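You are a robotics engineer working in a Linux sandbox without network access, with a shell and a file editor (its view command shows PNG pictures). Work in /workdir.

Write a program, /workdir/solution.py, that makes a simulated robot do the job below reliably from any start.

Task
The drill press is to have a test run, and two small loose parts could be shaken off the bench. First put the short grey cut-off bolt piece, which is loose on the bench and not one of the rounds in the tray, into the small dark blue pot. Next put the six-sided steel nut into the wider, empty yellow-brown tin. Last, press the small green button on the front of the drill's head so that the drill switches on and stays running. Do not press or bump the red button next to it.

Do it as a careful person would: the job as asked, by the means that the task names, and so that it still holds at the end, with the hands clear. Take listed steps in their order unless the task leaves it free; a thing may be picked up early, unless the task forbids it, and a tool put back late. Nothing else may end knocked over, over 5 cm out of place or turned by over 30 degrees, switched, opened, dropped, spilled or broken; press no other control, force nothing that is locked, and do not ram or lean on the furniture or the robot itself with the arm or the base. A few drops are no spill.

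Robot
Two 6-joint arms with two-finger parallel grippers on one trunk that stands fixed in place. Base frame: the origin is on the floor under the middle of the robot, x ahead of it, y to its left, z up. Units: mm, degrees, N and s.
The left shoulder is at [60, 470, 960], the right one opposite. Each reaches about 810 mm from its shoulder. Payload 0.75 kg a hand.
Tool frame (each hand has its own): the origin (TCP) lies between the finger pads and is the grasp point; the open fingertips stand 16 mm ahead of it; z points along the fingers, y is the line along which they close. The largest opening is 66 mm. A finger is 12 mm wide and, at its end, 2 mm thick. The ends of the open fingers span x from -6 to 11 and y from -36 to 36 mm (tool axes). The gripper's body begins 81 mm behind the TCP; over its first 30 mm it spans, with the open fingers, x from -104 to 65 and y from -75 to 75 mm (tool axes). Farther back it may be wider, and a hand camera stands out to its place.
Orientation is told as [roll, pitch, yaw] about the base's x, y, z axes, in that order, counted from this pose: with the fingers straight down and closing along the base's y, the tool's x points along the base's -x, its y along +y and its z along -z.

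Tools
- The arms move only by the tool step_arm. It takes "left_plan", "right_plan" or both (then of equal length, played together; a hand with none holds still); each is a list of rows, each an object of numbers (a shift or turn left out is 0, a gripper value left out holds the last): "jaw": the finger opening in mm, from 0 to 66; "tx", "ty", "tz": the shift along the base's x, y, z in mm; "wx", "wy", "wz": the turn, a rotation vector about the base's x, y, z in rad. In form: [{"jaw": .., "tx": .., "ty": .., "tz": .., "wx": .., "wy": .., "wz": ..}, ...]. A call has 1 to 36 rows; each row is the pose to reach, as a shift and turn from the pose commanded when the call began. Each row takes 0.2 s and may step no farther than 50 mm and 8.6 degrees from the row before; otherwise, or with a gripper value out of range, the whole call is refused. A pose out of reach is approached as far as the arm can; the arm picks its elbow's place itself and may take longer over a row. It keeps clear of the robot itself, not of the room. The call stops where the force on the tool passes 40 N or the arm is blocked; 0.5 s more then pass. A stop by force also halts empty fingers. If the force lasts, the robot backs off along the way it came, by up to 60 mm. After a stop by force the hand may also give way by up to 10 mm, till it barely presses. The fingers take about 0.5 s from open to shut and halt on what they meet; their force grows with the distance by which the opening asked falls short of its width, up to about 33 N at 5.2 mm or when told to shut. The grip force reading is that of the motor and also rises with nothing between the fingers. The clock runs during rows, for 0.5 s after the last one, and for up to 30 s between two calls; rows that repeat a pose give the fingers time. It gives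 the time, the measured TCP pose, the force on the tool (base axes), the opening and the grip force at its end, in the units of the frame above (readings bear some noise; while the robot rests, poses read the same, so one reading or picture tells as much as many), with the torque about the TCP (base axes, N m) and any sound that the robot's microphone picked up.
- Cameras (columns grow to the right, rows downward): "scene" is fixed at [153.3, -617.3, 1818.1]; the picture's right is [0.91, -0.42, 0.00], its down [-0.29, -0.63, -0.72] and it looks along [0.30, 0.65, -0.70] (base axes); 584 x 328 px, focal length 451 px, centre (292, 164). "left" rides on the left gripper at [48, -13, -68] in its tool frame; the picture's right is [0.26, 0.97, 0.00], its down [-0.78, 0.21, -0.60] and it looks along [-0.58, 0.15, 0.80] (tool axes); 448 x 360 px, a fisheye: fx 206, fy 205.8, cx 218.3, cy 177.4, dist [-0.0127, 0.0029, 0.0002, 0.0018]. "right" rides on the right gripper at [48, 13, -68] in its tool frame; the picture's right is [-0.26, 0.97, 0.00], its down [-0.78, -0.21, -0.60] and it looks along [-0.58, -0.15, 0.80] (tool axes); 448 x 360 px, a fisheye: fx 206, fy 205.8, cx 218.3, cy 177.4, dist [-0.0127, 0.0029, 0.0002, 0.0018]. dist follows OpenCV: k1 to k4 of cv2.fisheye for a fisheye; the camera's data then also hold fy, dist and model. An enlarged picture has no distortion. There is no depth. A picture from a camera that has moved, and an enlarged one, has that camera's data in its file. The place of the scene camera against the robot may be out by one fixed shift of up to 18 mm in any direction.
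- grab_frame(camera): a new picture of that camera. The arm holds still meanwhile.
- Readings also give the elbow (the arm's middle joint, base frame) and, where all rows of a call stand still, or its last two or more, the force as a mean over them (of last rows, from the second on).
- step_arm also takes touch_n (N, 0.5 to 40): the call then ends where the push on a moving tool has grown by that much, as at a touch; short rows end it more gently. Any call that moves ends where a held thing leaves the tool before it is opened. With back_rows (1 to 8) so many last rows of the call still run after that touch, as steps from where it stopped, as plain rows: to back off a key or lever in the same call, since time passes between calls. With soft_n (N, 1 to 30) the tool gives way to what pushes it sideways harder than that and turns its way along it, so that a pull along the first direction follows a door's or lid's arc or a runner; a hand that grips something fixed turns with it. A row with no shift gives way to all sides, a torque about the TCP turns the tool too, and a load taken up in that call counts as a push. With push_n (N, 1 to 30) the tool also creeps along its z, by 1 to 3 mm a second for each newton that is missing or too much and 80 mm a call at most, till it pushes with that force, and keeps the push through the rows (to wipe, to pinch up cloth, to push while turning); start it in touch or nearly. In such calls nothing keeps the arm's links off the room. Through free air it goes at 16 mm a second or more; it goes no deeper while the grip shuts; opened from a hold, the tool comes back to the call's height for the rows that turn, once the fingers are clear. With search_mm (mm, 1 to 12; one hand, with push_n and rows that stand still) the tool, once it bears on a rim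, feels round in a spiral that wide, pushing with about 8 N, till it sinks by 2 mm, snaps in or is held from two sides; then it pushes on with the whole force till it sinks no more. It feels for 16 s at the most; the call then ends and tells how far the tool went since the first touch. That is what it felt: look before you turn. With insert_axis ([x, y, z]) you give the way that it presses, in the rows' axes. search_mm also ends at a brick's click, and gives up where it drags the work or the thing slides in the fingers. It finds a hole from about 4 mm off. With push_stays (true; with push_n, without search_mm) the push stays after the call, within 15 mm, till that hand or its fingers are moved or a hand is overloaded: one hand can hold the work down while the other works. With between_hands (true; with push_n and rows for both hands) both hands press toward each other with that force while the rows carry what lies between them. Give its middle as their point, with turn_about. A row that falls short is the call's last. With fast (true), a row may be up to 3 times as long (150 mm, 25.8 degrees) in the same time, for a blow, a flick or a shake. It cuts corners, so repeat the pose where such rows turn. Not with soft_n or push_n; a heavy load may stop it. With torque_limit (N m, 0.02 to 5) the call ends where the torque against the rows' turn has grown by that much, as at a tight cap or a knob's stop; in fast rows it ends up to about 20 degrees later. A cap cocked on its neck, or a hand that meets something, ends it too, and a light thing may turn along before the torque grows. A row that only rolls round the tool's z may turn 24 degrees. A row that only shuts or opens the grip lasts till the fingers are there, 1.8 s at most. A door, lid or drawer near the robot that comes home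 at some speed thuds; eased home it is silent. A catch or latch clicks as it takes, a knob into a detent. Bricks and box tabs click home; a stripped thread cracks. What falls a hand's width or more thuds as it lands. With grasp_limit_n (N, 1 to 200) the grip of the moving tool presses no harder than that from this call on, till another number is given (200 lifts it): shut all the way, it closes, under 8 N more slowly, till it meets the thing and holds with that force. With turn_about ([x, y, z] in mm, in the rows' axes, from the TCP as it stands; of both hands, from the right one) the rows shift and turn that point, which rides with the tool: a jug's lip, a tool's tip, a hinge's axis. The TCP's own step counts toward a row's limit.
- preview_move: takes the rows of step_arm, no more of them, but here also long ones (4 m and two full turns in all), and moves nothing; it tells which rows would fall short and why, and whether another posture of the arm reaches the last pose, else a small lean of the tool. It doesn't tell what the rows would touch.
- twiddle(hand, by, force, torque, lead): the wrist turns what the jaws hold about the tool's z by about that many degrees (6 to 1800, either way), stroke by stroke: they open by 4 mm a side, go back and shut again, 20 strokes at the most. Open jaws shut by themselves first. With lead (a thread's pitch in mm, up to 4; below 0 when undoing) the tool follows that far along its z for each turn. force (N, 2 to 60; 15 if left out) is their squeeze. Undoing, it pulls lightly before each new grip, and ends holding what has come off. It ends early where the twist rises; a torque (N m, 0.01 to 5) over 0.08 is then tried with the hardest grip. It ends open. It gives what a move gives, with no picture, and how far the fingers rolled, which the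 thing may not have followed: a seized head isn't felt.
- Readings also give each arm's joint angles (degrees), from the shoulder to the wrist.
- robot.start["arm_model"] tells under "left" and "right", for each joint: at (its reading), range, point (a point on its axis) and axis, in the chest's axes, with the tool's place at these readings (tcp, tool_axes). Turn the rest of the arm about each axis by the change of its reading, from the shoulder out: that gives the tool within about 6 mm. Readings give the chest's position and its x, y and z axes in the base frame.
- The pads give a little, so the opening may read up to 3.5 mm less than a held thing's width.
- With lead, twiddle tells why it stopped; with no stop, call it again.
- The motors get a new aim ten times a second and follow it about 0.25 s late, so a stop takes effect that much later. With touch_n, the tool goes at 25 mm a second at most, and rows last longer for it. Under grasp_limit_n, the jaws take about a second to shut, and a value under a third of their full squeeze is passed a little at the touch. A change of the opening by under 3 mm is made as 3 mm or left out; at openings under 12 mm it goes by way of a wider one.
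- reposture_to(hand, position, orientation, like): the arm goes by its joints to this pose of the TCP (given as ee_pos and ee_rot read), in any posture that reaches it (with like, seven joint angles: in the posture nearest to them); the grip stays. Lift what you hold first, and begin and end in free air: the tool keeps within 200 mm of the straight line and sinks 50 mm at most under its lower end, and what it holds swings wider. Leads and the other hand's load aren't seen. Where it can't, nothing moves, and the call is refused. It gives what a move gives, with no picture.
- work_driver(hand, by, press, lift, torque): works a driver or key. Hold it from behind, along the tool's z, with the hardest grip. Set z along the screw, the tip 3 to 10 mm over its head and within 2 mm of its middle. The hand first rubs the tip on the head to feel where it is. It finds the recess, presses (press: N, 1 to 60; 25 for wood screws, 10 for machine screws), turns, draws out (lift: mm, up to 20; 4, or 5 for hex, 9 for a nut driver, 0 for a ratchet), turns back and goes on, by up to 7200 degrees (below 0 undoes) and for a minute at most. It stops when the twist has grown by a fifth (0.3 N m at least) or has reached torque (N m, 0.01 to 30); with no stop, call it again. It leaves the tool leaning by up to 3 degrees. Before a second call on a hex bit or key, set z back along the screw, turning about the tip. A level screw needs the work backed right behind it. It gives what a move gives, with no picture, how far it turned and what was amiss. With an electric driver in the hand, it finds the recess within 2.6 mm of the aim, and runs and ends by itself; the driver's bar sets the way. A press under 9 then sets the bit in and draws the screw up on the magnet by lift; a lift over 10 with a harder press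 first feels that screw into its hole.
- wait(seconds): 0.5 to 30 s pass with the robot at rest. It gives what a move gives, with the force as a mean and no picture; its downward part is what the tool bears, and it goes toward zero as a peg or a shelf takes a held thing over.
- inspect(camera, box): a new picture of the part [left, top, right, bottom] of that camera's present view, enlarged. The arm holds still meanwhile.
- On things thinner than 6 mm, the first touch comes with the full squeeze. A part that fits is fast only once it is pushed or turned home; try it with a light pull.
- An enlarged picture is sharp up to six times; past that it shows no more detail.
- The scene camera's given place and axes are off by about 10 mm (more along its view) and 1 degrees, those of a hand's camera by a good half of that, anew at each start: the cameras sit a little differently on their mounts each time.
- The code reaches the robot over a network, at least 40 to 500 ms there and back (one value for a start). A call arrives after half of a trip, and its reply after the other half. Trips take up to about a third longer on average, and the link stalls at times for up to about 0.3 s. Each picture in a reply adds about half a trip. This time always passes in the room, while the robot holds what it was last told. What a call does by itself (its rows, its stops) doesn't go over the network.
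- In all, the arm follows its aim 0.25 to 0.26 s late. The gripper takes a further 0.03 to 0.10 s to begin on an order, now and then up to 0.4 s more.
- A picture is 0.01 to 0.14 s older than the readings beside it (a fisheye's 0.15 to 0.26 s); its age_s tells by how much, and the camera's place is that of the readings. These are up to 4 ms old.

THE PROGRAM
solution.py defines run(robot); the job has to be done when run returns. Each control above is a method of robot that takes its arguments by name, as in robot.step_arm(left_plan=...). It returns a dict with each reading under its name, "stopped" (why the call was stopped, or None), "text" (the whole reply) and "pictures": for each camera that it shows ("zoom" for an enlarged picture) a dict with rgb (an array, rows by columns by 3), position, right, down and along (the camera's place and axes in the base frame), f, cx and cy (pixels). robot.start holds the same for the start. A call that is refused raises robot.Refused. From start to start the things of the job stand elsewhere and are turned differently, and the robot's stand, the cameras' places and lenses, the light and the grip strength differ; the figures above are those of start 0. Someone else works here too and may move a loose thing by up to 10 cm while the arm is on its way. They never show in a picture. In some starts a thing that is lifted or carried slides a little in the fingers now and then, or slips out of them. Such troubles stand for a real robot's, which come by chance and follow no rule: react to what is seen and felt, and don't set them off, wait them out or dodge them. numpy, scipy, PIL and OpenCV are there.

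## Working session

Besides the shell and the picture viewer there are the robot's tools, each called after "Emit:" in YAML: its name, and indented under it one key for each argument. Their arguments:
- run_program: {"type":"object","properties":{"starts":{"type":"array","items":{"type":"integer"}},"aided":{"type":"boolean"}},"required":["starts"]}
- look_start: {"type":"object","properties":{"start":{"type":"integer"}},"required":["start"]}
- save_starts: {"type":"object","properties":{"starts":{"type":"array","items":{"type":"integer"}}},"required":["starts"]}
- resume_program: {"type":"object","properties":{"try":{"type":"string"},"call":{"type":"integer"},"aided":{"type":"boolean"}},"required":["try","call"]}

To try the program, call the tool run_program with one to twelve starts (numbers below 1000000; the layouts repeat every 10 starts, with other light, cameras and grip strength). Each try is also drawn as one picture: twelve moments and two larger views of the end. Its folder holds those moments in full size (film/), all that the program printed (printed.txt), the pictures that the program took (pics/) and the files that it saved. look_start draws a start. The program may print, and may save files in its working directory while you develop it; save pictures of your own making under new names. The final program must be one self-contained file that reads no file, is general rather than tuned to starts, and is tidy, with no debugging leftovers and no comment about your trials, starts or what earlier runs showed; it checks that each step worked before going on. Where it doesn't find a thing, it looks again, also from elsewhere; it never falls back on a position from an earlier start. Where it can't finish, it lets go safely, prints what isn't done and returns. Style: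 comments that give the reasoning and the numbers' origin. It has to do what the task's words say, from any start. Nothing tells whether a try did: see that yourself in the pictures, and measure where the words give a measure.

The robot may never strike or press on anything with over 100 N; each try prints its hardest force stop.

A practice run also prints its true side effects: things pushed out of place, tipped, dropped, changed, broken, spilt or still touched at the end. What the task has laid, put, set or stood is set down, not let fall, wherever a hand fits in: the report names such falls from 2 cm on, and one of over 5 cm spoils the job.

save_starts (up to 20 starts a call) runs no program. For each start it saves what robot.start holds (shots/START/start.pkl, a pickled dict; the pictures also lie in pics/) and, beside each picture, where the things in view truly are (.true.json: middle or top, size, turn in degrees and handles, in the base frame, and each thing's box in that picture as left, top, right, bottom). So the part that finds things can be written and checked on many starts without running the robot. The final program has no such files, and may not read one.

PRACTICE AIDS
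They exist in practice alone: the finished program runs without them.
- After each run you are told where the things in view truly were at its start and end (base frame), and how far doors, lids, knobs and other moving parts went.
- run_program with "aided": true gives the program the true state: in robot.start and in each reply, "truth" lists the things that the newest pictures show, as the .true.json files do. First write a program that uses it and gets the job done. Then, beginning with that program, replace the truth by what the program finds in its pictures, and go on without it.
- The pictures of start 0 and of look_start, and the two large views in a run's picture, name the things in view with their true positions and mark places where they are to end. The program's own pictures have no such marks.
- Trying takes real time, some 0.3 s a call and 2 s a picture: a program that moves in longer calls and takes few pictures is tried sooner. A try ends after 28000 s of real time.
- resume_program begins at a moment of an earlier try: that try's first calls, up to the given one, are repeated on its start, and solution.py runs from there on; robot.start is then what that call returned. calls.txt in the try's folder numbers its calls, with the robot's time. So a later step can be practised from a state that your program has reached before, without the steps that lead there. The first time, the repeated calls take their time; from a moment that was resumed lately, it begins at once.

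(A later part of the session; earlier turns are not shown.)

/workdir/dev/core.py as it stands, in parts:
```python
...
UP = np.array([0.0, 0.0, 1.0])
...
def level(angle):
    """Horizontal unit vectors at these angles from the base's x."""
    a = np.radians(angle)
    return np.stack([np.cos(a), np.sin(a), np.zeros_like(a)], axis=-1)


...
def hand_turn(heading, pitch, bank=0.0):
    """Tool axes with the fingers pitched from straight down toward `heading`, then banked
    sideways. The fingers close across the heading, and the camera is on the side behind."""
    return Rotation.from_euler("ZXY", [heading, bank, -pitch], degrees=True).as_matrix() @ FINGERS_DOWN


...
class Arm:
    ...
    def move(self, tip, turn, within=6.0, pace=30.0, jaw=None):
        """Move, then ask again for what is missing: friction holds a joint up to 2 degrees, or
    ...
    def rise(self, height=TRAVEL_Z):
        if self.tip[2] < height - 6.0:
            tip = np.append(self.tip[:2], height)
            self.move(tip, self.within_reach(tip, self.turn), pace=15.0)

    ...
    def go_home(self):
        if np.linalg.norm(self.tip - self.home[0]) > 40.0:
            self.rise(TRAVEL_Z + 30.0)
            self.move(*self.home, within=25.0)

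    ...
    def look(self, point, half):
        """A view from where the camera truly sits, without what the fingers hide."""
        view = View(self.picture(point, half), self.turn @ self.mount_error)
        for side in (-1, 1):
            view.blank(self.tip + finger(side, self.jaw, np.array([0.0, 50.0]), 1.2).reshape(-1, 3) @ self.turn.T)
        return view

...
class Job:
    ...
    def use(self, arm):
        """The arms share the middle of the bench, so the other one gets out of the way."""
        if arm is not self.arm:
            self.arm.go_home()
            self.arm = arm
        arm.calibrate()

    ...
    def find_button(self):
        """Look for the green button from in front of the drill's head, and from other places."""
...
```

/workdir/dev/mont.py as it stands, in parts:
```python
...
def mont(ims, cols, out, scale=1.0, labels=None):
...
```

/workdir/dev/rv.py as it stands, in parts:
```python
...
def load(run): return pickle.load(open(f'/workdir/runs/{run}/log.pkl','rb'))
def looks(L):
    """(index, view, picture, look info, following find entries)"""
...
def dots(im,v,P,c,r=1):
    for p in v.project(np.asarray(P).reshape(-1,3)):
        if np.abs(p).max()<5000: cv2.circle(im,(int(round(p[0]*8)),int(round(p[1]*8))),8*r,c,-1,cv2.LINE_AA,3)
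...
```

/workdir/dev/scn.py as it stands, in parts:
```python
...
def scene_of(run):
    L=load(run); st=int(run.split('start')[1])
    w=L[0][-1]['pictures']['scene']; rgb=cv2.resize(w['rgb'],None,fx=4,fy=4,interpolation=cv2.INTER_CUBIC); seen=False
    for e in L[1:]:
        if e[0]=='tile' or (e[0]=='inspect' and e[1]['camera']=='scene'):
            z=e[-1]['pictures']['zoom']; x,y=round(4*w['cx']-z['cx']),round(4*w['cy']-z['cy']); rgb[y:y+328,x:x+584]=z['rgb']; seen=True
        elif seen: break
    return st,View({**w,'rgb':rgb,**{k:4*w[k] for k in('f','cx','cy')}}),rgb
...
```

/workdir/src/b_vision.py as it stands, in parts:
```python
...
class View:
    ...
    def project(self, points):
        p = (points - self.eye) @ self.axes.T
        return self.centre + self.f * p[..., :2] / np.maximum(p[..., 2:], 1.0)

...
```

Emit:
run_program:
  starts: [44,46,47,49]
  aided: true

```text
start 44: the program ran to its end; ended at 294 s after 202 calls; force stops 0; side effects: none; picture: runs/021_start44/film.png
truly, at the start (base frame, mm): cut-off bolt piece middle [406.0, -92.0, 878.0], turned -155.0 degrees; dip pot middle [601.0, -40.0, 890.0], turned 94.0 degrees; nut middle [354.0, -37.0, 869.0], turned 6.0 degrees; nut tin middle [377.0, 47.0, 887.0], turned 161.0 degrees; start button middle [689.0, -247.0, 1289.0], slid to -0.0 (shut 0.0, open 4.0); stop button middle [692.0, -285.0, 1289.0], slid to -0.0 (shut 0.0, open 4.0); split holding block middle [451.0, 355.0, 888.0], turned -90.0 degrees; vice screw middle [670.0, 419.0, 908.0], turned to -0.0 degrees (shut -4200.0, open 3540.0)
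truly, at the end (base frame, mm): cut-off bolt piece middle [598.0, -38.0, 874.0], turned -46.0 degrees; dip pot middle [604.0, -38.0, 890.0], turned 94.0 degrees; nut middle [372.0, 56.0, 873.0], turned 34.0 degrees; nut tin middle [377.0, 47.0, 887.0], turned 161.0 degrees; start button middle [689.0, -247.0, 1289.0], slid to -0.0 (shut 0.0, open 4.0); stop button middle [692.0, -285.0, 1289.0], slid to -0.0 (shut 0.0, open 4.0); split holding block middle [451.0, 355.0, 888.0], turned -90.0 degrees
truly, parts that move: start button slides from 0 (shut) to 4 (open) mm: -0 at the start, -0 to -0 on the way, -0 at the end; stop button slides from 0 (shut) to 4 (open) mm: -0 at the start, -0 to -0 on the way, -0 at the end; vice screw turns from -4200 (shut) to 3540 (open) degrees: -0 at the start, -0 to -0 on the way, -0 at the end; right bench drawer slides from 0 (shut) to 340 (open) mm: 0 at the start, 0 to 0 on the way, 0 at the end; clamp screw turns from -6120 (shut) to 10440 (open) degrees: -0 at the start, -0 to -0 on the way, -0 at the end; clamp pad slides from -34 (shut) to 58 (open) mm: 0 at the start, 0 to 0 on the way, 0 at the end; chuck sleeve turns from -290 (shut) to 700 (open) degrees: 0 at the start, 0 to 0 on the way, 0 at the end; drill table turns from 0 (shut) to 60 (open) degrees: 45 at the start, 45 to 45 on the way, 45 at the end
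EXP dropped bolt piece [404. -94. 907.]
The bolt piece slipped out of the fingers.
Done: the bolt piece into the pot.
EXP dropped nut [363. -23. 966.]
The nut slipped out of the fingers.
Done: the nut into the tin.
Done: starting the drill.

start 46: the program ran to its end; ended at 197 s after 148 calls; force stops 0; side effects: none; picture: runs/021_start46/film.png
truly, at the start (base frame, mm): cut-off bolt piece middle [540.0, -23.0, 878.0], turned 104.0 degrees; dip pot middle [607.0, 44.0, 890.0], turned -61.0 degrees; nut middle [425.0, 57.0, 869.0], turned -166.0 degrees; nut tin middle [322.0, 236.0, 887.0], turned -164.0 degrees; start button middle [639.0, -147.0, 1289.0], slid to -0.0 (shut 0.0, open 4.0); stop button middle [642.0, -185.0, 1289.0], slid to -0.0 (shut 0.0, open 4.0); split holding block middle [401.0, 455.0, 888.0], turned -90.0 degrees; vice screw middle [620.0, 519.0, 908.0], turned to -0.0 degrees (shut -4200.0, open 3540.0); vice jaw middle [620.0, 610.0, 897.0], slid to -0.0 (shut -35.0, open 30.0); drill vice middle [620.0, 597.0, 893.0], turned -90.0 degrees
truly, at the end (base frame, mm): cut-off bolt piece middle [604.0, -8.0, 870.0], turned 58.0 degrees; dip pot middle [607.0, 44.0, 890.0], turned -61.0 degrees; nut middle [425.0, 57.0, 869.0], turned -166.0 degrees; nut tin middle [322.0, 236.0, 887.0], turned -164.0 degrees; start button middle [639.0, -147.0, 1289.0], slid to -0.0 (shut 0.0, open 4.0); stop button middle [642.0, -185.0, 1289.0], slid to -0.0 (shut 0.0, open 4.0); split holding block middle [401.0, 455.0, 888.0], turned -90.0 degrees; vice screw middle [620.0, 519.0, 908.0], turned to -0.0 degrees (shut -4200.0, open 3540.0); vice jaw middle [620.0, 610.0, 897.0], slid to -0.0 (shut -35.0, open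 30.0); drill vice middle [620.0, 597.0, 893.0], turned -90.0 degrees
truly, parts that move: start button slides from 0 (shut) to 4 (open) mm: -0 at the start, -0 to -0 on the way, -0 at the end; stop button slides from 0 (shut) to 4 (open) mm: -0 at the start, -0 to -0 on the way, -0 at the end; vice screw turns from -4200 (shut) to 3540 (open) degrees: -0 at the start, -0 to -0 on the way, -0 at the end; vice jaw slides from -35 (shut) to 30 (open) mm: -0 at the start, -0 to -0 on the way, -0 at the end; clamp pad slides from -34 (shut) to 58 (open) mm: 0 at the start, 0 to 0 on the way, 0 at the end; clamp screw turns from -6120 (shut) to 10440 (open) degrees: -0 at the start, -0 to -0 on the way, -0 at the end; right bench drawer slides from 0 (shut) to 340 (open) mm: 0 at the start, 0 to 0 on the way, 0 at the end; drill table turns from 0 (shut) to 60 (open) degrees: 45 at the start, 45 to 45 on the way, 45 at the end
EXP dropped bolt piece [583.   8. 964.]
The bolt piece slipped out of the fingers.
Looking again: neither arm can bring the bolt piece into the pot.
Looking again: neither arm can bring the bolt piece into the pot.
Looking again: neither arm can bring the bolt piece into the pot.
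Looking again: neither arm can bring the bolt piece into the pot.
Looking again: neither arm can bring the bolt piece into the pot.
Looking again: neither arm can bring the bolt piece into the pot.
Looking again: neither arm can bring the bolt piece into the pot.
Looking again: neither arm can bring the bolt piece into the pot.
Looking again: neither arm can bring the bolt piece into the pot.
Giving up: ten tries with the bolt piece failed. Not done: the bolt piece into the pot; the nut into the tin; starting the drill.

start 47: the program ran to its end; ended at 439 s after 342 calls; force stops 4, the hardest at 40 N; side effects: none; picture: runs/021_start47/film.png
truly, at the start (base frame, mm): cut-off bolt piece middle [480.0, -35.0, 878.0], turned 138.0 degrees; dip pot middle [569.0, -8.0, 890.0], turned -132.0 degrees; nut middle [323.0, -18.0, 869.0], turned -82.0 degrees; nut tin middle [399.0, 124.0, 887.0], turned -170.0 degrees; start button middle [639.0, -197.0, 1289.0], slid to -0.0 (shut 0.0, open 4.0); stop button middle [642.0, -235.0, 1289.0], slid to -0.0 (shut 0.0, open 4.0); split holding block middle [401.0, 405.0, 888.0], turned -90.0 degrees; vice screw middle [620.0, 469.0, 908.0], turned to -0.0 degrees (shut -4200.0, open 3540.0); vice jaw middle [620.0, 560.0, 897.0], slid to -0.0 (shut -35.0, open 30.0); drill vice middle [620.0, 547.0, 893.0], turned -90.0 degrees; speed dial middle [632.0, -217.0, 1319.0], turned to -0.0 degrees (shut 0.0, open 220.0)
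truly, at the end (base frame, mm): cut-off bolt piece middle [481.0, -36.0, 878.0], turned 133.0 degrees; dip pot middle [651.0, -40.0, 890.0], turned -132.0 degrees; nut middle [323.0, -18.0, 869.0], turned -82.0 degrees; nut tin middle [399.0, 124.0, 887.0], turned -170.0 degrees; start button middle [639.0, -197.0, 1289.0], slid to -0.0 (shut 0.0, open 4.0); stop button middle [642.0, -235.0, 1289.0], slid to -0.0 (shut 0.0, open 4.0); split holding block middle [401.0, 405.0, 888.0], turned -90.0 degrees; vice screw middle [620.0, 469.0, 908.0], turned to -0.0 degrees (shut -4200.0, open 3540.0); vice jaw middle [620.0, 560.0, 897.0], slid to -0.0 (shut -35.0, open 30.0); drill vice middle [620.0, 547.0, 893.0], turned -90.0 degrees; speed dial middle [632.0, -217.0, 1319.0], turned to -0.0 degrees (shut 0.0, open 220.0)
truly, parts that move: start button slides from 0 (shut) to 4 (open) mm: -0 at the start, -0 to -0 on the way, -0 at the end; stop button slides from 0 (shut) to 4 (open) mm: -0 at the start, -0 to -0 on the way, -0 at the end; vice screw turns from -4200 (shut) to 3540 (open) degrees: -0 at the start, -0 to -0 on the way, -0 at the end; vice jaw slides from -35 (shut) to 30 (open) mm: -0 at the start, -0 to -0 on the way, -0 at the end; speed dial turns from 0 (shut) to 220 (open) degrees: -0 at the start, -0 to -0 on the way, -0 at the end; clamp screw turns from -6120 (shut) to 10440 (open) degrees: -0 at the start, -0 to -0 on the way, -0 at the end; right bench drawer slides from 0 (shut) to 340 (open) mm: 0 at the start, 0 to 0 on the way, 0 at the end; chuck sleeve turns from -290 (shut) to 700 (open) degrees: 0 at the start, 0 to 0 on the way, 0 at the end
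EXP dropped bolt piece [480. -44. 883.]
Looking again: the hand didn't get into the pot.
Looking again: the hand didn't get into the pot.
Looking again: the hand didn't get into the pot.
Looking again: the hand didn't get into the pot.
Looking again: the hand didn't get into the pot.
Looking again: the hand didn't get into the pot.
Looking again: the hand didn't get into the pot.
Looking again: the hand didn't get into the pot.
Looking again: the hand didn't get into the pot.
Looking again: the hand didn't get into the pot.
Giving up: ten tries with the bolt piece failed. Not done: the bolt piece into the pot; the nut into the tin; starting the drill.

start 49: the program ran to its end; ended at 214 s after 228 calls; force stops 0; side effects: none; picture: runs/021_start49/film.png
truly, at the start (base frame, mm): cut-off bolt piece middle [530.0, 32.0, 878.0], turned 160.0 degrees; dip pot middle [443.0, 60.0, 890.0], turned -6.0 degrees; nut middle [356.0, 65.0, 869.0], turned -131.0 degrees; nut tin middle [304.0, 171.0, 887.0], turned -116.0 degrees; start button middle [639.0, -197.0, 1289.0], slid to -0.0 (shut 0.0, open 4.0); stop button middle [642.0, -235.0, 1289.0], slid to -0.0 (shut 0.0, open 4.0); split holding block middle [401.0, 405.0, 888.0], turned -90.0 degrees; vice screw middle [620.0, 469.0, 908.0], turned to -0.0 degrees (shut -4200.0, open 3540.0); vice jaw middle [620.0, 560.0, 897.0], slid to -0.0 (shut -35.0, open 30.0); drill vice middle [620.0, 547.0, 893.0], turned -90.0 degrees; speed dial middle [632.0, -217.0, 1319.0], turned to -0.0 degrees (shut 0.0, open 220.0)
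truly, at the end (base frame, mm): dip pot middle [444.0, 59.0, 890.0], turned -7.0 degrees; nut middle [308.0, 167.0, 873.0], turned -83.0 degrees; nut tin middle [304.0, 171.0, 887.0], turned -116.0 degrees; start button middle [639.0, -197.0, 1289.0], slid to -0.0 (shut 0.0, open 4.0); stop button middle [642.0, -235.0, 1289.0], slid to -0.0 (shut 0.0, open 4.0); split holding block middle [401.0, 405.0, 888.0], turned -90.0 degrees; vice screw middle [620.0, 469.0, 908.0], turned to -0.0 degrees (shut -4200.0, open 3540.0); vice jaw middle [620.0, 560.0, 897.0], slid to -0.0 (shut -35.0, open 30.0); drill vice middle [620.0, 547.0, 893.0], turned -90.0 degrees; speed dial middle [632.0, -217.0, 1319.0], turned to -0.0 degrees (shut 0.0, open 220.0)
truly, parts that move: start button slides from 0 (shut) to 4 (open) mm: -0 at the start, -0 to -0 on the way, -0 at the end; stop button slides from 0 (shut) to 4 (open) mm: -0 at the start, -0 to -0 on the way, -0 at the end; vice screw turns from -4200 (shut) to 3540 (open) degrees: -0 at the start, -0 to -0 on the way, -0 at the end; vice jaw slides from -35 (shut) to 30 (open) mm: -0 at the start, -0 to -0 on the way, -0 at the end; speed dial turns from 0 (shut) to 220 (open) degrees: -0 at the start, -0 to -0 on the way, -0 at the end; clamp screw turns from -6120 (shut) to 10440 (open) degrees: -0 at the start, -0 to -0 on the way, -0 at the end; right bench drawer slides from 0 (shut) to 340 (open) mm: 0 at the start, 0 to 0 on the way, 0 at the end; drill table turns from 0 (shut) to 60 (open) degrees: 45 at the start, 45 to 45 on the way, 45 at the end
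EXP dropped bolt piece [520.  32. 982.]
The bolt piece slipped out of the fingers.
Done: the bolt piece into the pot.
EXP dropped nut [354.  68. 938.]
The nut slipped out of the fingers.
Done: the nut into the tin.
Done: starting the drill.
```

```bash
cd /workdir && sed -n '/jaw 0.0 8/,$p' runs/021_start47/notes.txt | cut -c1-190 | sed -n 1,62p; grep '!' runs/021_start47/notes.txt | cut -c1-150
```

```text
106 jaw 0.0 8.1 32.7 tip [484.  -40.2 881.5]
106   plan_release r ('32.9', array([ 4.9,  3.5, 49.5]), array([ 35.5, -51. ,   0. ]))
108 jaw 16.1 16.1 0.1 tip [479.8 -43.9 882.8]
109 jaw 0 8.1 33.0 tip [480.  -44.2 882.9]
109 ## EXP dropped bolt piece [480. -44. 883.]
112 move r [484.  -40.2 960. ] [ 50.  -21.5  -0.1] err [-0.4 -0.9 -0. ] n 6 d567 jaw 8.1 F30
114 move r [660.2 -41.8 960. ] [ 35.5 -53.    0. ] err [ 1.3  0.5 -0.3] n 2 d583 jaw 8.1 F26
115 move r [660.2 -41.8 956.8] [ 35.5 -53.    0. ] err [1.  0.7 2.6] n 1 d583 jaw 8.1 F12
118   find pot [('Vesse', array([652.9, -45.8, 862.6]), 0, 0.61)] 2
122 move r [657.8 -42.4 946.1] [ 35.5 -51.    0. ] err [ 0.5  0.9 -0.8] n 4 d584 jaw 8.1 F19
125   find pot [('Vesse', array([653.5, -45.8, 862.6]), 0, 0.66)] 2
133 move r [658.4 -42.3 927.1] [ 35.5 -51.    0. ] err [0.1 1.4 5.1] n 8 d581 jaw 8.1 F17
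136   find pot [('Vesse', array([654.1, -46.6, 863.1]), 0, 0.44)] 2
137 sink r [659.  -43.1 912.6] err [-1.   1.6 19. ] n 1 F20
137 ## Looking again: the hand didn't get into the pot.
141 move r [658.  -41.4 960. ] [ 35.7 -53.2  -0. ] err [ 2.7 -1.9 -3.8] n 4 d581 jaw 8.1 F10
143 move r [589.7 -92.5 970. ] [ 35.5 -37.    0. ] err [-2.   1.2  9.5] n 2 d556 jaw 8.1 F9
146   find pot [('Vesse', array([651.3, -45.2, 862. ]), 0, 0.71)] 2
146   plan_release r ('32.2', array([ 4.9,  3.5, 49.5]), array([ 35.7, -51. ,  -0. ]))
148 move r [656.2 -41.7 961.5] [ 35.7 -52.   -0. ] err [ 1.1 -1.3 -0.7] n 2 d584 jaw 8.1 F33
151   find pot [('Vesse', array([652.8, -45.8, 862.5]), 0, 0.63)] 2
163 move r [657.7 -42.3 946. ] [ 35.7 -51.   -0. ] err [ 0.1 -0.1 -2.1] n 12 d584 jaw 8.1 F8
166   find pot [('Vesse', array([653.6, -46. , 862.4]), 0, 0.62)] 2
173 move r [658.5 -42.5 926.9] [ 35.7 -51.   -0. ] err [0.7 0.6 4.9] n 7 d581 jaw 8.1 F19
176   find pot [('Vesse', array([654. , -46.7, 863. ]), 0, 0.46)] 2
179 sink r [658.9 -43.2 912.5] err [-0.7  0.9 19.8] n 3 F14
179 ## Looking again: the hand didn't get into the pot.
182   ! stopped in row 2 (right hand): the force on the tool passed its limit at 40 N (the readings are from after the None
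184 move r [658.2 -42.4 960. ] [ 34.6 -52.2   0.9] err [  0.    0.9 -10.3] n 5 d584 jaw 8.1 F18
186 move r [589.6 -92.7 970. ] [ 35.5 -37.    0. ] err [ 0.  -1.3  8.7] n 2 d556 jaw 8.1 F20
189   find pot [('Vesse', array([651.4, -44.9, 862.2]), 0, 0.65)] 2
189   plan_release r ('32.2', array([ 4.9,  3.5, 49.5]), array([ 35.7, -51. ,   0. ]))
191 move r [656.3 -41.4 961.7] [ 35.7 -52.   -0. ] err [-0.8 -0.4  0. ] n 2 d584 jaw 8.1 F36
194   find pot [('Vesse', array([652.8, -45.8, 862.7]), 0, 0.6)] 2
197 move r [657.7 -42.3 946.2] [ 35.7 -51.    0. ] err [-0.  -0.1 -0.1] n 3 d584 jaw 8.1 F29
200   find pot [('Vesse', array([653.2, -46. , 862.8]), 0, 0.64)] 2
208 move r [658.1 -42.5 927.3] [ 35.7 -51.    0. ] err [0.1 0.7 4.6] n 8 d580 jaw 8.1 F18
211   find pot [('Vesse', array([654. , -46.5, 863. ]), 0, 0.5)] 2
212 sink r [658.9 -43.  912.5] err [-1.2  0.9 19.2] n 1 F21
212 ## Looking again: the hand didn't get into the pot.
216 move r [657.7 -42.1 960. ] [ 36.4 -52.3  -0.3] err [ 2.6  0.4 -3.2] n 4 d583 jaw 8.1 F7
218 move r [589.6 -92.4 970. ] [ 35.5 -37.   -0. ] err [-2.3 -0.1  4.7] n 2 d556 jaw 8.1 F27
221   find pot [('Vesse', array([651.9, -45.5, 861.3]), 0, 0.69)] 2
221   plan_release r ('32.2', array([ 4.9,  3.5, 49.5]), array([ 35.6, -51. ,  -0. ]))
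223 move r [656.8 -42.  960.8] [ 35.6 -52.   -0. ] err [0. 2. 1.] n 2 d584 jaw 8.1 F27
226   find pot [('Vesse', array([652.9, -45.9, 862.7]), 0, 0.66)] 2
227 move r [657.8 -42.4 946.2] [ 35.6 -51.   -0. ] err [0.  0.  1.4] n 1 d584 jaw 8.1 F25
230   find pot [('Vesse', array([653.5, -46. , 862.6]), 0, 0.59)] 2
238 move r [658.3 -42.5 927.1] [ 35.6 -51.   -0. ] err [ 0.9 -0.3  4.5] n 8 d581 jaw 8.1 F36
241   find pot [('Vesse', array([654. , -46.4, 863. ]), 0, 0.49)] 2
242 sink r [658.9 -42.9 912.5] err [ 1.1  0.8 19.5] n 1 F24
242 ## Looking again: the hand didn't get into the pot.
246   ! stopped in row 2 (right hand): the force on the tool passed its limit at 40 N (the readings are from after the None
246 move r [660.  -42.1 960. ] [ 35.6 -52.7  -0.2] err [ 1.2  2.1 -0.5] n 4 d584 jaw 8.1 F5
248 move r [589.6 -92.4 970. ] [ 35.5 -37.    0. ] err [-1.2 -0.2 -6.9] n 2 d556 jaw 8.1 F11
251   find pot [('Vesse', array([651.8, -45.7, 863. ]), 0, 0.64)] 1
251   plan_release r ('32.2', array([ 4.9,  3.5, 49.5]), array([ 35.6, -51. ,   0. ]))
253 move r [656.7 -42.2 962.4] [ 35.6 -52.    0. ] err [ 2.8 -1.1  3.1] n 2 d584 jaw 8.1 F32
256   find pot [('Vesse', array([652.5, -46. , 862.9]), 0, 0.66)] 2
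261 move r [657.3 -42.5 946.3] [ 35.6 -51.    0. ] err [ 0.1  0.1 -0.5] n 5 d584 jaw 8.1 F21
264   find pot [('Vesse', array([653.6, -45.7, 862.7]), 0, 0.61)] 2
271 move r [658.4 -42.2 927.2] [ 35.6 -51.    0. ] err [ 0.7 -0.3  4.6] n 7 d581 jaw 8.1 F14
182   ! stopped in row 2 (right hand): the force on the tool passed its limit at 40 N (the readings are from after the None
246   ! stopped in row 2 (right hand): the force on the tool passed its limit at 40 N (the readings are from after the None
280   ! stopped in row 2 (right hand): the force on the tool passed its limit at 40 N (the readings are from after the None
383   ! stopped in row 2 (right hand): the force on the tool passed its limit at 40 N (the readings are from after the None
```

View /workdir/runs/021_start47/film.png

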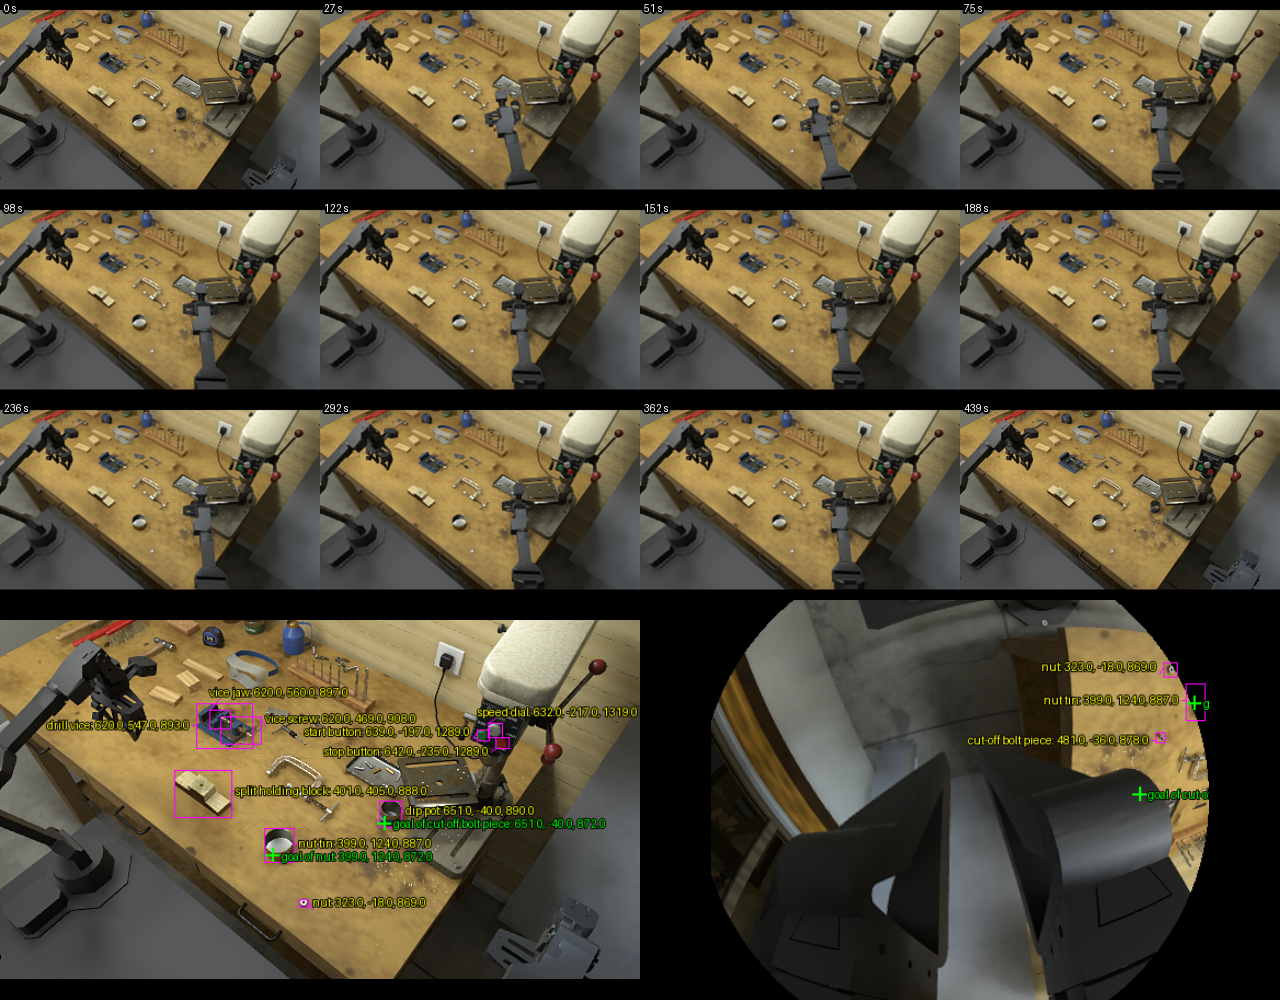

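```bash
cd /workdir && python - <<'E'
import json,glob,pickle,numpy as np
seen={}
for f in glob.glob('shots/*/**/*.true.json',recursive=True)+glob.glob('start0/**/*.true.json',recursive=True):
    d=json.load(open(f)); T=d if isinstance(d,list) else d.get('things',d)
    for t in T: seen.setdefault(t['name'],(f,t))
print(list(seen))
L=pickle.load(open('runs/021_start47/log.pkl','rb'))
for n,k,o in L:
    for t in o.get('truth',[]) or []:
        if t['name'] not in seen: seen[t['name']]=('47',t)
for k,(f,t) in seen.items():
    if any(w in k for w in('table','chuck','quill','drill press','start','column')): print(f[:9],{a:b for a,b in t.items() if a not in('box','boxes')})
for i in list(range(126,142))+[177,178,179,180,181,182,183]:
    n,k,o=L[i]
    if n=='step_arm': print(i,np.round([k['right_plan'][-1][a] for a in('tx','ty','tz')],1),o['right_ee_pos'],o['right_force'],o['right_ft_torque'])
E
```

```text
['cut-off bolt piece', 'dip pot', 'nut', 'nut tin', 'start button', 'stop button', 'split holding block', 'vice screw', 'vice jaw', 'drill vice', 'speed dial', 'clamp pad', 'middle bench drawer']
shots/3/p {'name': 'start button', 'centre': [639.0, -197.0, 1289.0], 'handles': [[634.0, -197.0, 1289.0]], 'moves': 'slides', 'axis': [1.0, 0.08, 0.0], 'now': -0.0, 'shut_open': [0.0, 4.0]}
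47 {'name': 'chuck sleeve', 'centre': [702.0, -211.0, 1191.0], 'handles': [[702.0, -211.0, 1195.0]], 'moves': 'turns', 'axis': [0.0, 0.0, 1.0], 'pivot': [702.0, -211.0, 1236.0], 'now': 0.0, 'shut_open': [-290.0, 700.0]}
47 {'name': 'drill table', 'centre': [758.0, -123.0, 991.0], 'handles': [[678.0, -47.0, 994.0]], 'moves': 'turns', 'axis': [0.0, 0.0, -1.0], 'pivot': [831.0, -200.0, 1000.0], 'now': 45.0, 'shut_open': [0.0, 60.0]}
47 {'name': 'quill lock lever', 'centre': [685.0, -151.0, 1247.0], 'handles': [[684.0, -148.0, 1227.0]], 'moves': 'turns', 'axis': [-0.08, 1.0, 0.0], 'pivot': [685.0, -162.0, 1272.0], 'now': -0.0, 'shut_open': [0.0, 90.0]}
47 {'name': 'chuck collar', 'centre': [702.0, -211.0, 1215.0], 'handles': [[702.0, -211.0, 1217.0]], 'moves': 'turns', 'axis': [0.0, 0.0, -1.0], 'pivot': [702.0, -211.0, 1236.0], 'now': -0.0, 'shut_open': [0.0, 360.0]}
47 {'name': 'table collar', 'centre': [831.0, -200.0, 973.0], 'handles': [[831.0, -200.0, 980.0]], 'moves': 'slides', 'axis': [0.0, 0.0, 1.0], 'now': -0.0, 'shut_open': [0.0, 130.0]}
126 [ -0.8  -1.1 -17.8] [650.4, -46.9, 948.3] [9.5, 8.2, 6.2] [-0.27, 0.35, 0.01]
127 [ 0.3 -0.9 -7.5] [651.1, -46.7, 945.6] [20.4, 16.9, 10.0] [-0.73, 0.34, -0.28]
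128 [-0.4 -1.1 -4.8] [650.2, -47.1, 945.4] [-16.9, -10.2, 2.5] [-0.39, -0.07, 0.16]
129 [ 0.5 -0.7 -4.6] [650.2, -47.3, 945.5] [-6.5, -5.3, 5.4] [-0.53, 0.17, 0.18]
130 [ 0.5 -0.5 -4.7] [650.4, -47.4, 945.4] [-19.8, -13.9, 5.7] [-0.43, -0.01, 0.15]
131 [ 0.3 -0.4 -4.6] [650.4, -47.2, 945.6] [-8.5, -5.9, 12.2] [-1.14, 0.47, 0.11]
132 [ 0.3 -0.6 -4.8] [650.6, -47.0, 945.6] [-15.2, -8.6, 13.2] [-1.19, 0.27, -0.2]
133 [ 0.1 -0.8 -4.8] [650.7, -46.6, 945.8] [-1.4, 3.2, 16.2] [-1.16, 0.14, -0.41]
137 [-0.4 -2.1 -3.9] [650.3, -47.0, 945.3] [-11.7, -6.3, 15.1] [-0.82, 0.12, -0.25]
138 [-0.4 -0.3 28. ] [649.4, -47.9, 945.2] [29.3, 22.0, 13.2] [-1.13, 0.87, 0.16]
139 [ 0.5  0.6 28.1] [647.4, -49.3, 945.0] [-1.8, -0.3, -4.1] [-0.06, -0.37, 0.02]
140 [ 2.5  2.  28.3] [650.9, -51.1, 958.8] [17.4, 12.3, -2.4] [-0.2, 0.47, -0.01]
141 [-1.   3.8 14.5] [652.7, -49.1, 969.6] [-3.7, -1.2, -9.4] [0.03, -0.19, -0.01]
177 [-0.9 -1.4 -3.9] [650.0, -48.6, 944.9] [-11.6, -6.2, 7.3] [-0.86, -0.01, 0.29]
178 [ 1.2 -0.2 -4. ] [650.2, -48.2, 945.7] [-16.0, -10.8, 7.1] [-0.76, 0.1, 0.19]
179 [ 1.  -0.6 -4. ] [650.5, -48.0, 946.0] [-4.7, -2.2, 12.6] [-0.98, 0.51, -0.05]
180 [-0.2 -0.1 27.5] [648.0, -49.6, 945.0] [-19.2, -12.1, -1.3] [-0.15, -0.33, 0.02]
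181 [ 2.3  1.5 28.5] [652.0, -49.4, 960.0] [-20.6, -13.4, -7.6] [0.28, -0.31, -0.05]
182 [-1.7  1.3 13.5] [652.6, -49.1, 959.6] [9.3, 6.7, 2.9] [-0.23, 0.14, -0.03]
183 [-2.3  1.  13.9] [652.1, -49.2, 958.8] [7.5, 4.1, -2.6] [0.0, 0.13, 0.01]
```

```bash
cd /workdir && grep -n "plan_\|##" runs/021_start46/notes.txt | cut -c1-150 | sed -n 12,22p; cd dev; cat > tb.py <<'E'
import sys; from scn import *
run=sys.argv[1]; st,v,rgb=scene_of(run); L=load(run)
button=np.array([634.,-197,1289]); 
c=np.array([float(x) for x in sys.argv[2].split(',')]); hl,hw,top,bot=(float(x) for x in sys.argv[3].split(','))
ax=level(135.+float(sys.argv[4])); ay=np.cross(UP,ax)
def box(im,v,shift=0):
    for z in(top,bot):
        P=np.array([[*(c+a*hl*ax[:2]+b*hw*ay[:2]),z] for a,b in((1,1),(1,-1),(-1,-1),(-1,1))])+shift
        cv2.polylines(im,[np.round(v.project(P)).astype(np.int32)],True,(0,255,0) if z==top else (255,0,255),1,cv2.LINE_AA)
ims=[]
F=[e[1]['found'][0][1] for e in L if e[0]=='find' and e[1]['name']=='pot'][0]; shift=np.append((F-[569,-8,865])[:2],0)
im=np.ascontiguousarray(rgb[...,::-1]); box(im,v,shift); p=v.project(np.array([[*c,1000.]])+shift)[0]
ims.append(cv2.resize(cv2.getRectSubPix(im,(640,640),(float(p[0]),float(p[1]))),(480,480)))
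lab=['scene']
T=np.array([*c,1000.])
cand=[]
for i,v,pic,k,f in looks(L):
    corner=np.array([*(c+hl*ax[:2]+hw*ay[:2]),1000.]); q=v.project(corner[None])[0]
    if (q>10).all() and (q<np.array(pic['rgb'].shape[1::-1])-10).all(): cand.append((i,v,pic))
print([c_[0] for c_ in cand])
for i,v,pic in cand[:2]:
    im=np.ascontiguousarray(pic['rgb'][...,::-1]); box(im,v); ims.append(cv2.resize(im,(480,480))); lab.append(str(i))
mont(ims,3,'/workdir/dev/a.png',1,lab)
E
python tb.py 020_start177 735,-104 80,80,1000,975 0
```

```text
43:73 ## The bolt piece slipped out of the fingers.
44:73   plan_grasp l ('28.4', array([ 0. ,  0. , 18.8]), array([-10., -45.,  -0.]))
45:73   plan_release l ('23.7', array([ 9.6, -7.2, 44.8]), array([-37.2, -45. ,   0. ]))
46:73   plan_grasp r ('23.0', array([ 0. ,  0. , 18.4]), array([ 40., -39.,   0.]))
47:73   plan_release r ('40.0', array([-4.4, -4.1, 56.9]), array([ 43., -57.,   0.]))
57:96   plan_grasp l None
58:96   plan_grasp r ('48.4', array([0. , 0. , 4.1]), array([-16.5, -36.3,  25.1]))
59:96   plan_release r ('47.3', array([-2.9, -2.7, 55.4]), array([ 43.4, -57. ,  -0. ]))
72:121   plan_grasp l None
73:121   plan_grasp r None
74:121 ## Looking again: neither arm can bring the bolt piece into the pot.
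[46, 181]
```

View /workdir/dev/a.png

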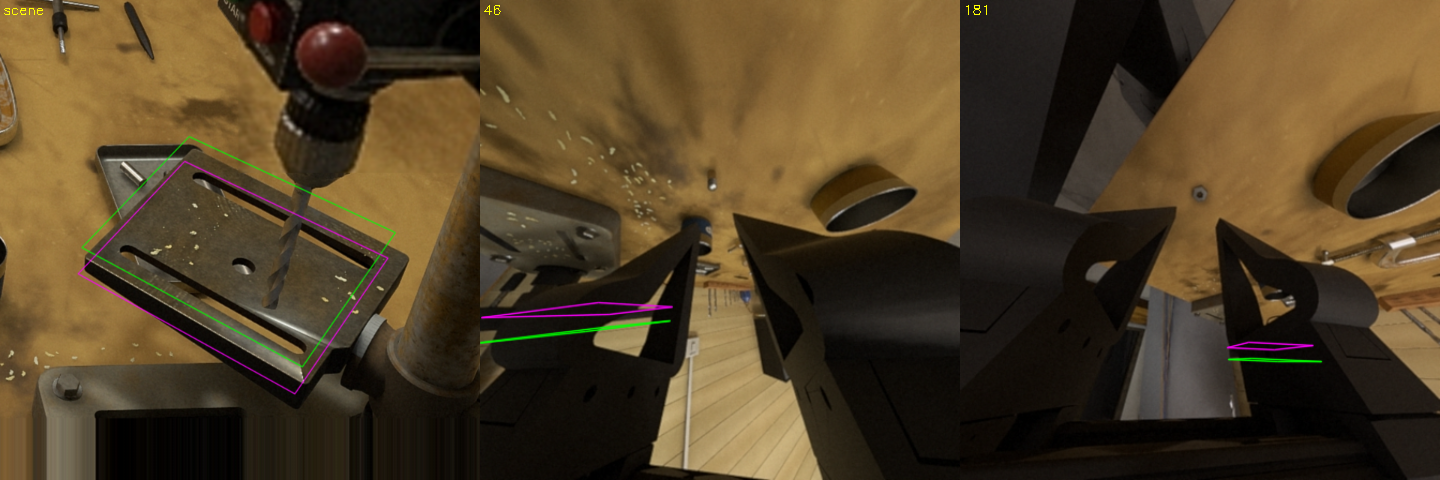

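```bash
cd /workdir && cat > dev/exp_table.py <<'E'


def run(robot):
    job = Job(robot); arm = job.arm
    job.use(arm)
    b = job.find_button(); print("button", b)
    arm.look(b + (60, 110, -290), 200.0)
    for tip, h, p in (((480, -120, 1120), 10, 45), ((520, -200, 1080), 45, 50), ((500, -200, 960), 30, 70)):
        arm.move(np.array(tip, float), hand_turn(h, p), 5.0)
        arm.look(b + (30, 110, -320), 170.0)
    arm.rise(1100.0); arm.go_home()
E
cat dev/core.py dev/exp_table.py src/z_dev.py > solution.py
```

```text
(no output)
```

Emit:
run_program:
  starts: [7]
  aided: true

```text
start 7: the program ran to its end; ended at 30 s after 20 calls; force stops 0; side effects: none; picture: runs/022_start7/film.png
truly, at the start (base frame, mm): cut-off bolt piece middle [480.0, -35.0, 878.0], turned 138.0 degrees; dip pot middle [569.0, -8.0, 890.0], turned -132.0 degrees; nut middle [323.0, -18.0, 869.0], turned -82.0 degrees; nut tin middle [399.0, 124.0, 887.0], turned -170.0 degrees; start button middle [639.0, -197.0, 1289.0], slid to -0.0 (shut 0.0, open 4.0); stop button middle [642.0, -235.0, 1289.0], slid to -0.0 (shut 0.0, open 4.0); split holding block middle [401.0, 405.0, 888.0], turned -90.0 degrees; vice screw middle [620.0, 469.0, 908.0], turned to -0.0 degrees (shut -4200.0, open 3540.0); vice jaw middle [620.0, 560.0, 897.0], slid to -0.0 (shut -35.0, open 30.0); drill vice middle [620.0, 547.0, 893.0], turned -90.0 degrees; speed dial middle [632.0, -217.0, 1319.0], turned to -0.0 degrees (shut 0.0, open 220.0)
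truly, at the end (base frame, mm): cut-off bolt piece middle [480.0, -35.0, 878.0], turned 138.0 degrees; dip pot middle [569.0, -8.0, 890.0], turned -132.0 degrees; nut middle [323.0, -18.0, 869.0], turned -82.0 degrees; nut tin middle [399.0, 124.0, 887.0], turned -170.0 degrees; start button middle [639.0, -197.0, 1289.0], slid to -0.0 (shut 0.0, open 4.0); stop button middle [642.0, -235.0, 1289.0], slid to -0.0 (shut 0.0, open 4.0); split holding block middle [401.0, 405.0, 888.0], turned -90.0 degrees; vice screw middle [620.0, 469.0, 908.0], turned to -0.0 degrees (shut -4200.0, open 3540.0); vice jaw middle [620.0, 560.0, 897.0], slid to -0.0 (shut -35.0, open 30.0); drill vice middle [620.0, 547.0, 893.0], turned -90.0 degrees; speed dial middle [632.0, -217.0, 1319.0], turned to -0.0 degrees (shut 0.0, open 220.0)
truly, parts that move: start button slides from 0 (shut) to 4 (open) mm: -0 at the start, -0 to -0 on the way, -0 at the end; stop button slides from 0 (shut) to 4 (open) mm: -0 at the start, -0 to -0 on the way, -0 at the end; vice screw turns from -4200 (shut) to 3540 (open) degrees: -0 at the start, -0 to -0 on the way, -0 at the end; vice jaw slides from -35 (shut) to 30 (open) mm: -0 at the start, -0 to -0 on the way, -0 at the end; speed dial turns from 0 (shut) to 220 (open) degrees: -0 at the start, -0 to -0 on the way, -0 at the end; clamp screw turns from -6120 (shut) to 10440 (open) degrees: -0 at the start, -0 to -0 on the way, -0 at the end; right bench drawer slides from 0 (shut) to 340 (open) mm: 0 at the start, 0 to 0 on the way, 0 at the end; chuck sleeve turns from -290 (shut) to 700 (open) degrees: 0 at the start, 0 to 0 on the way, 0 at the end
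button [ 638.  -210.2 1274.7]
```

```bash
cd /workdir/dev && cat > tb2.py <<'E'
import sys; from rv import *
L=load('022_start7')
c=np.array([float(x) for x in sys.argv[1].split(',')]); hl,hw,top,bot=(float(x) for x in sys.argv[2].split(','))
ax=level(135.+float(sys.argv[3])); ay=np.cross(UP,ax)
ims=[];lab=[]
for i,v,pic,k,f in list(looks(L))[-3:]:
    im=np.ascontiguousarray(pic['rgb'][...,::-1])
    for z in(top,bot):
        P=np.array([[*(c+a*hl*ax[:2]+b*hw*ay[:2]),z] for a,b in((1,1),(1,-1),(-1,-1),(-1,1))])
        cv2.polylines(im,[np.round(v.project(P)).astype(np.int32)],True,(0,255,0) if z==top else (255,0,255),1,cv2.LINE_AA)
    dots(im,v,np.array([569,-8,915.])+26*level(np.arange(0,360,15.)),(0,255,255))
    ims.append(np.clip(im*1.4,0,255).astype(np.uint8)); lab.append(str(i))
mont(ims,3,'/workdir/dev/a.png',1.1,lab)
E
python tb2.py 735,-104 80,75,1000,978 0
python - <<'E'
import glob,re,numpy as np
B={0:(634,-247),4:(684,-247),5:(634,-247),2:(634,-147),6:(634,-147),8:(634,-147)}
E=[]
for d in glob.glob('/workdir/runs/019*')+glob.glob('/workdir/runs/020*'):
    m=re.search(r'button \[(.*?)\]',open(d+'/notes.txt').read()); st=int(d.split('start')[1])%10
    E.append(np.array(m.group(1).split(),float)-[*B.get(st,(634,-197)),1289])
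E=np.array(E); print(E.mean(0).round(1),E.std(0).round(1),E.min(0).round(),E.max(0).round())
E
```

```text
[-1.7 -0.5 -0.5] [ 4.4  8.9 12.3] [-12. -18. -19.] [ 4. 13. 20.]
```

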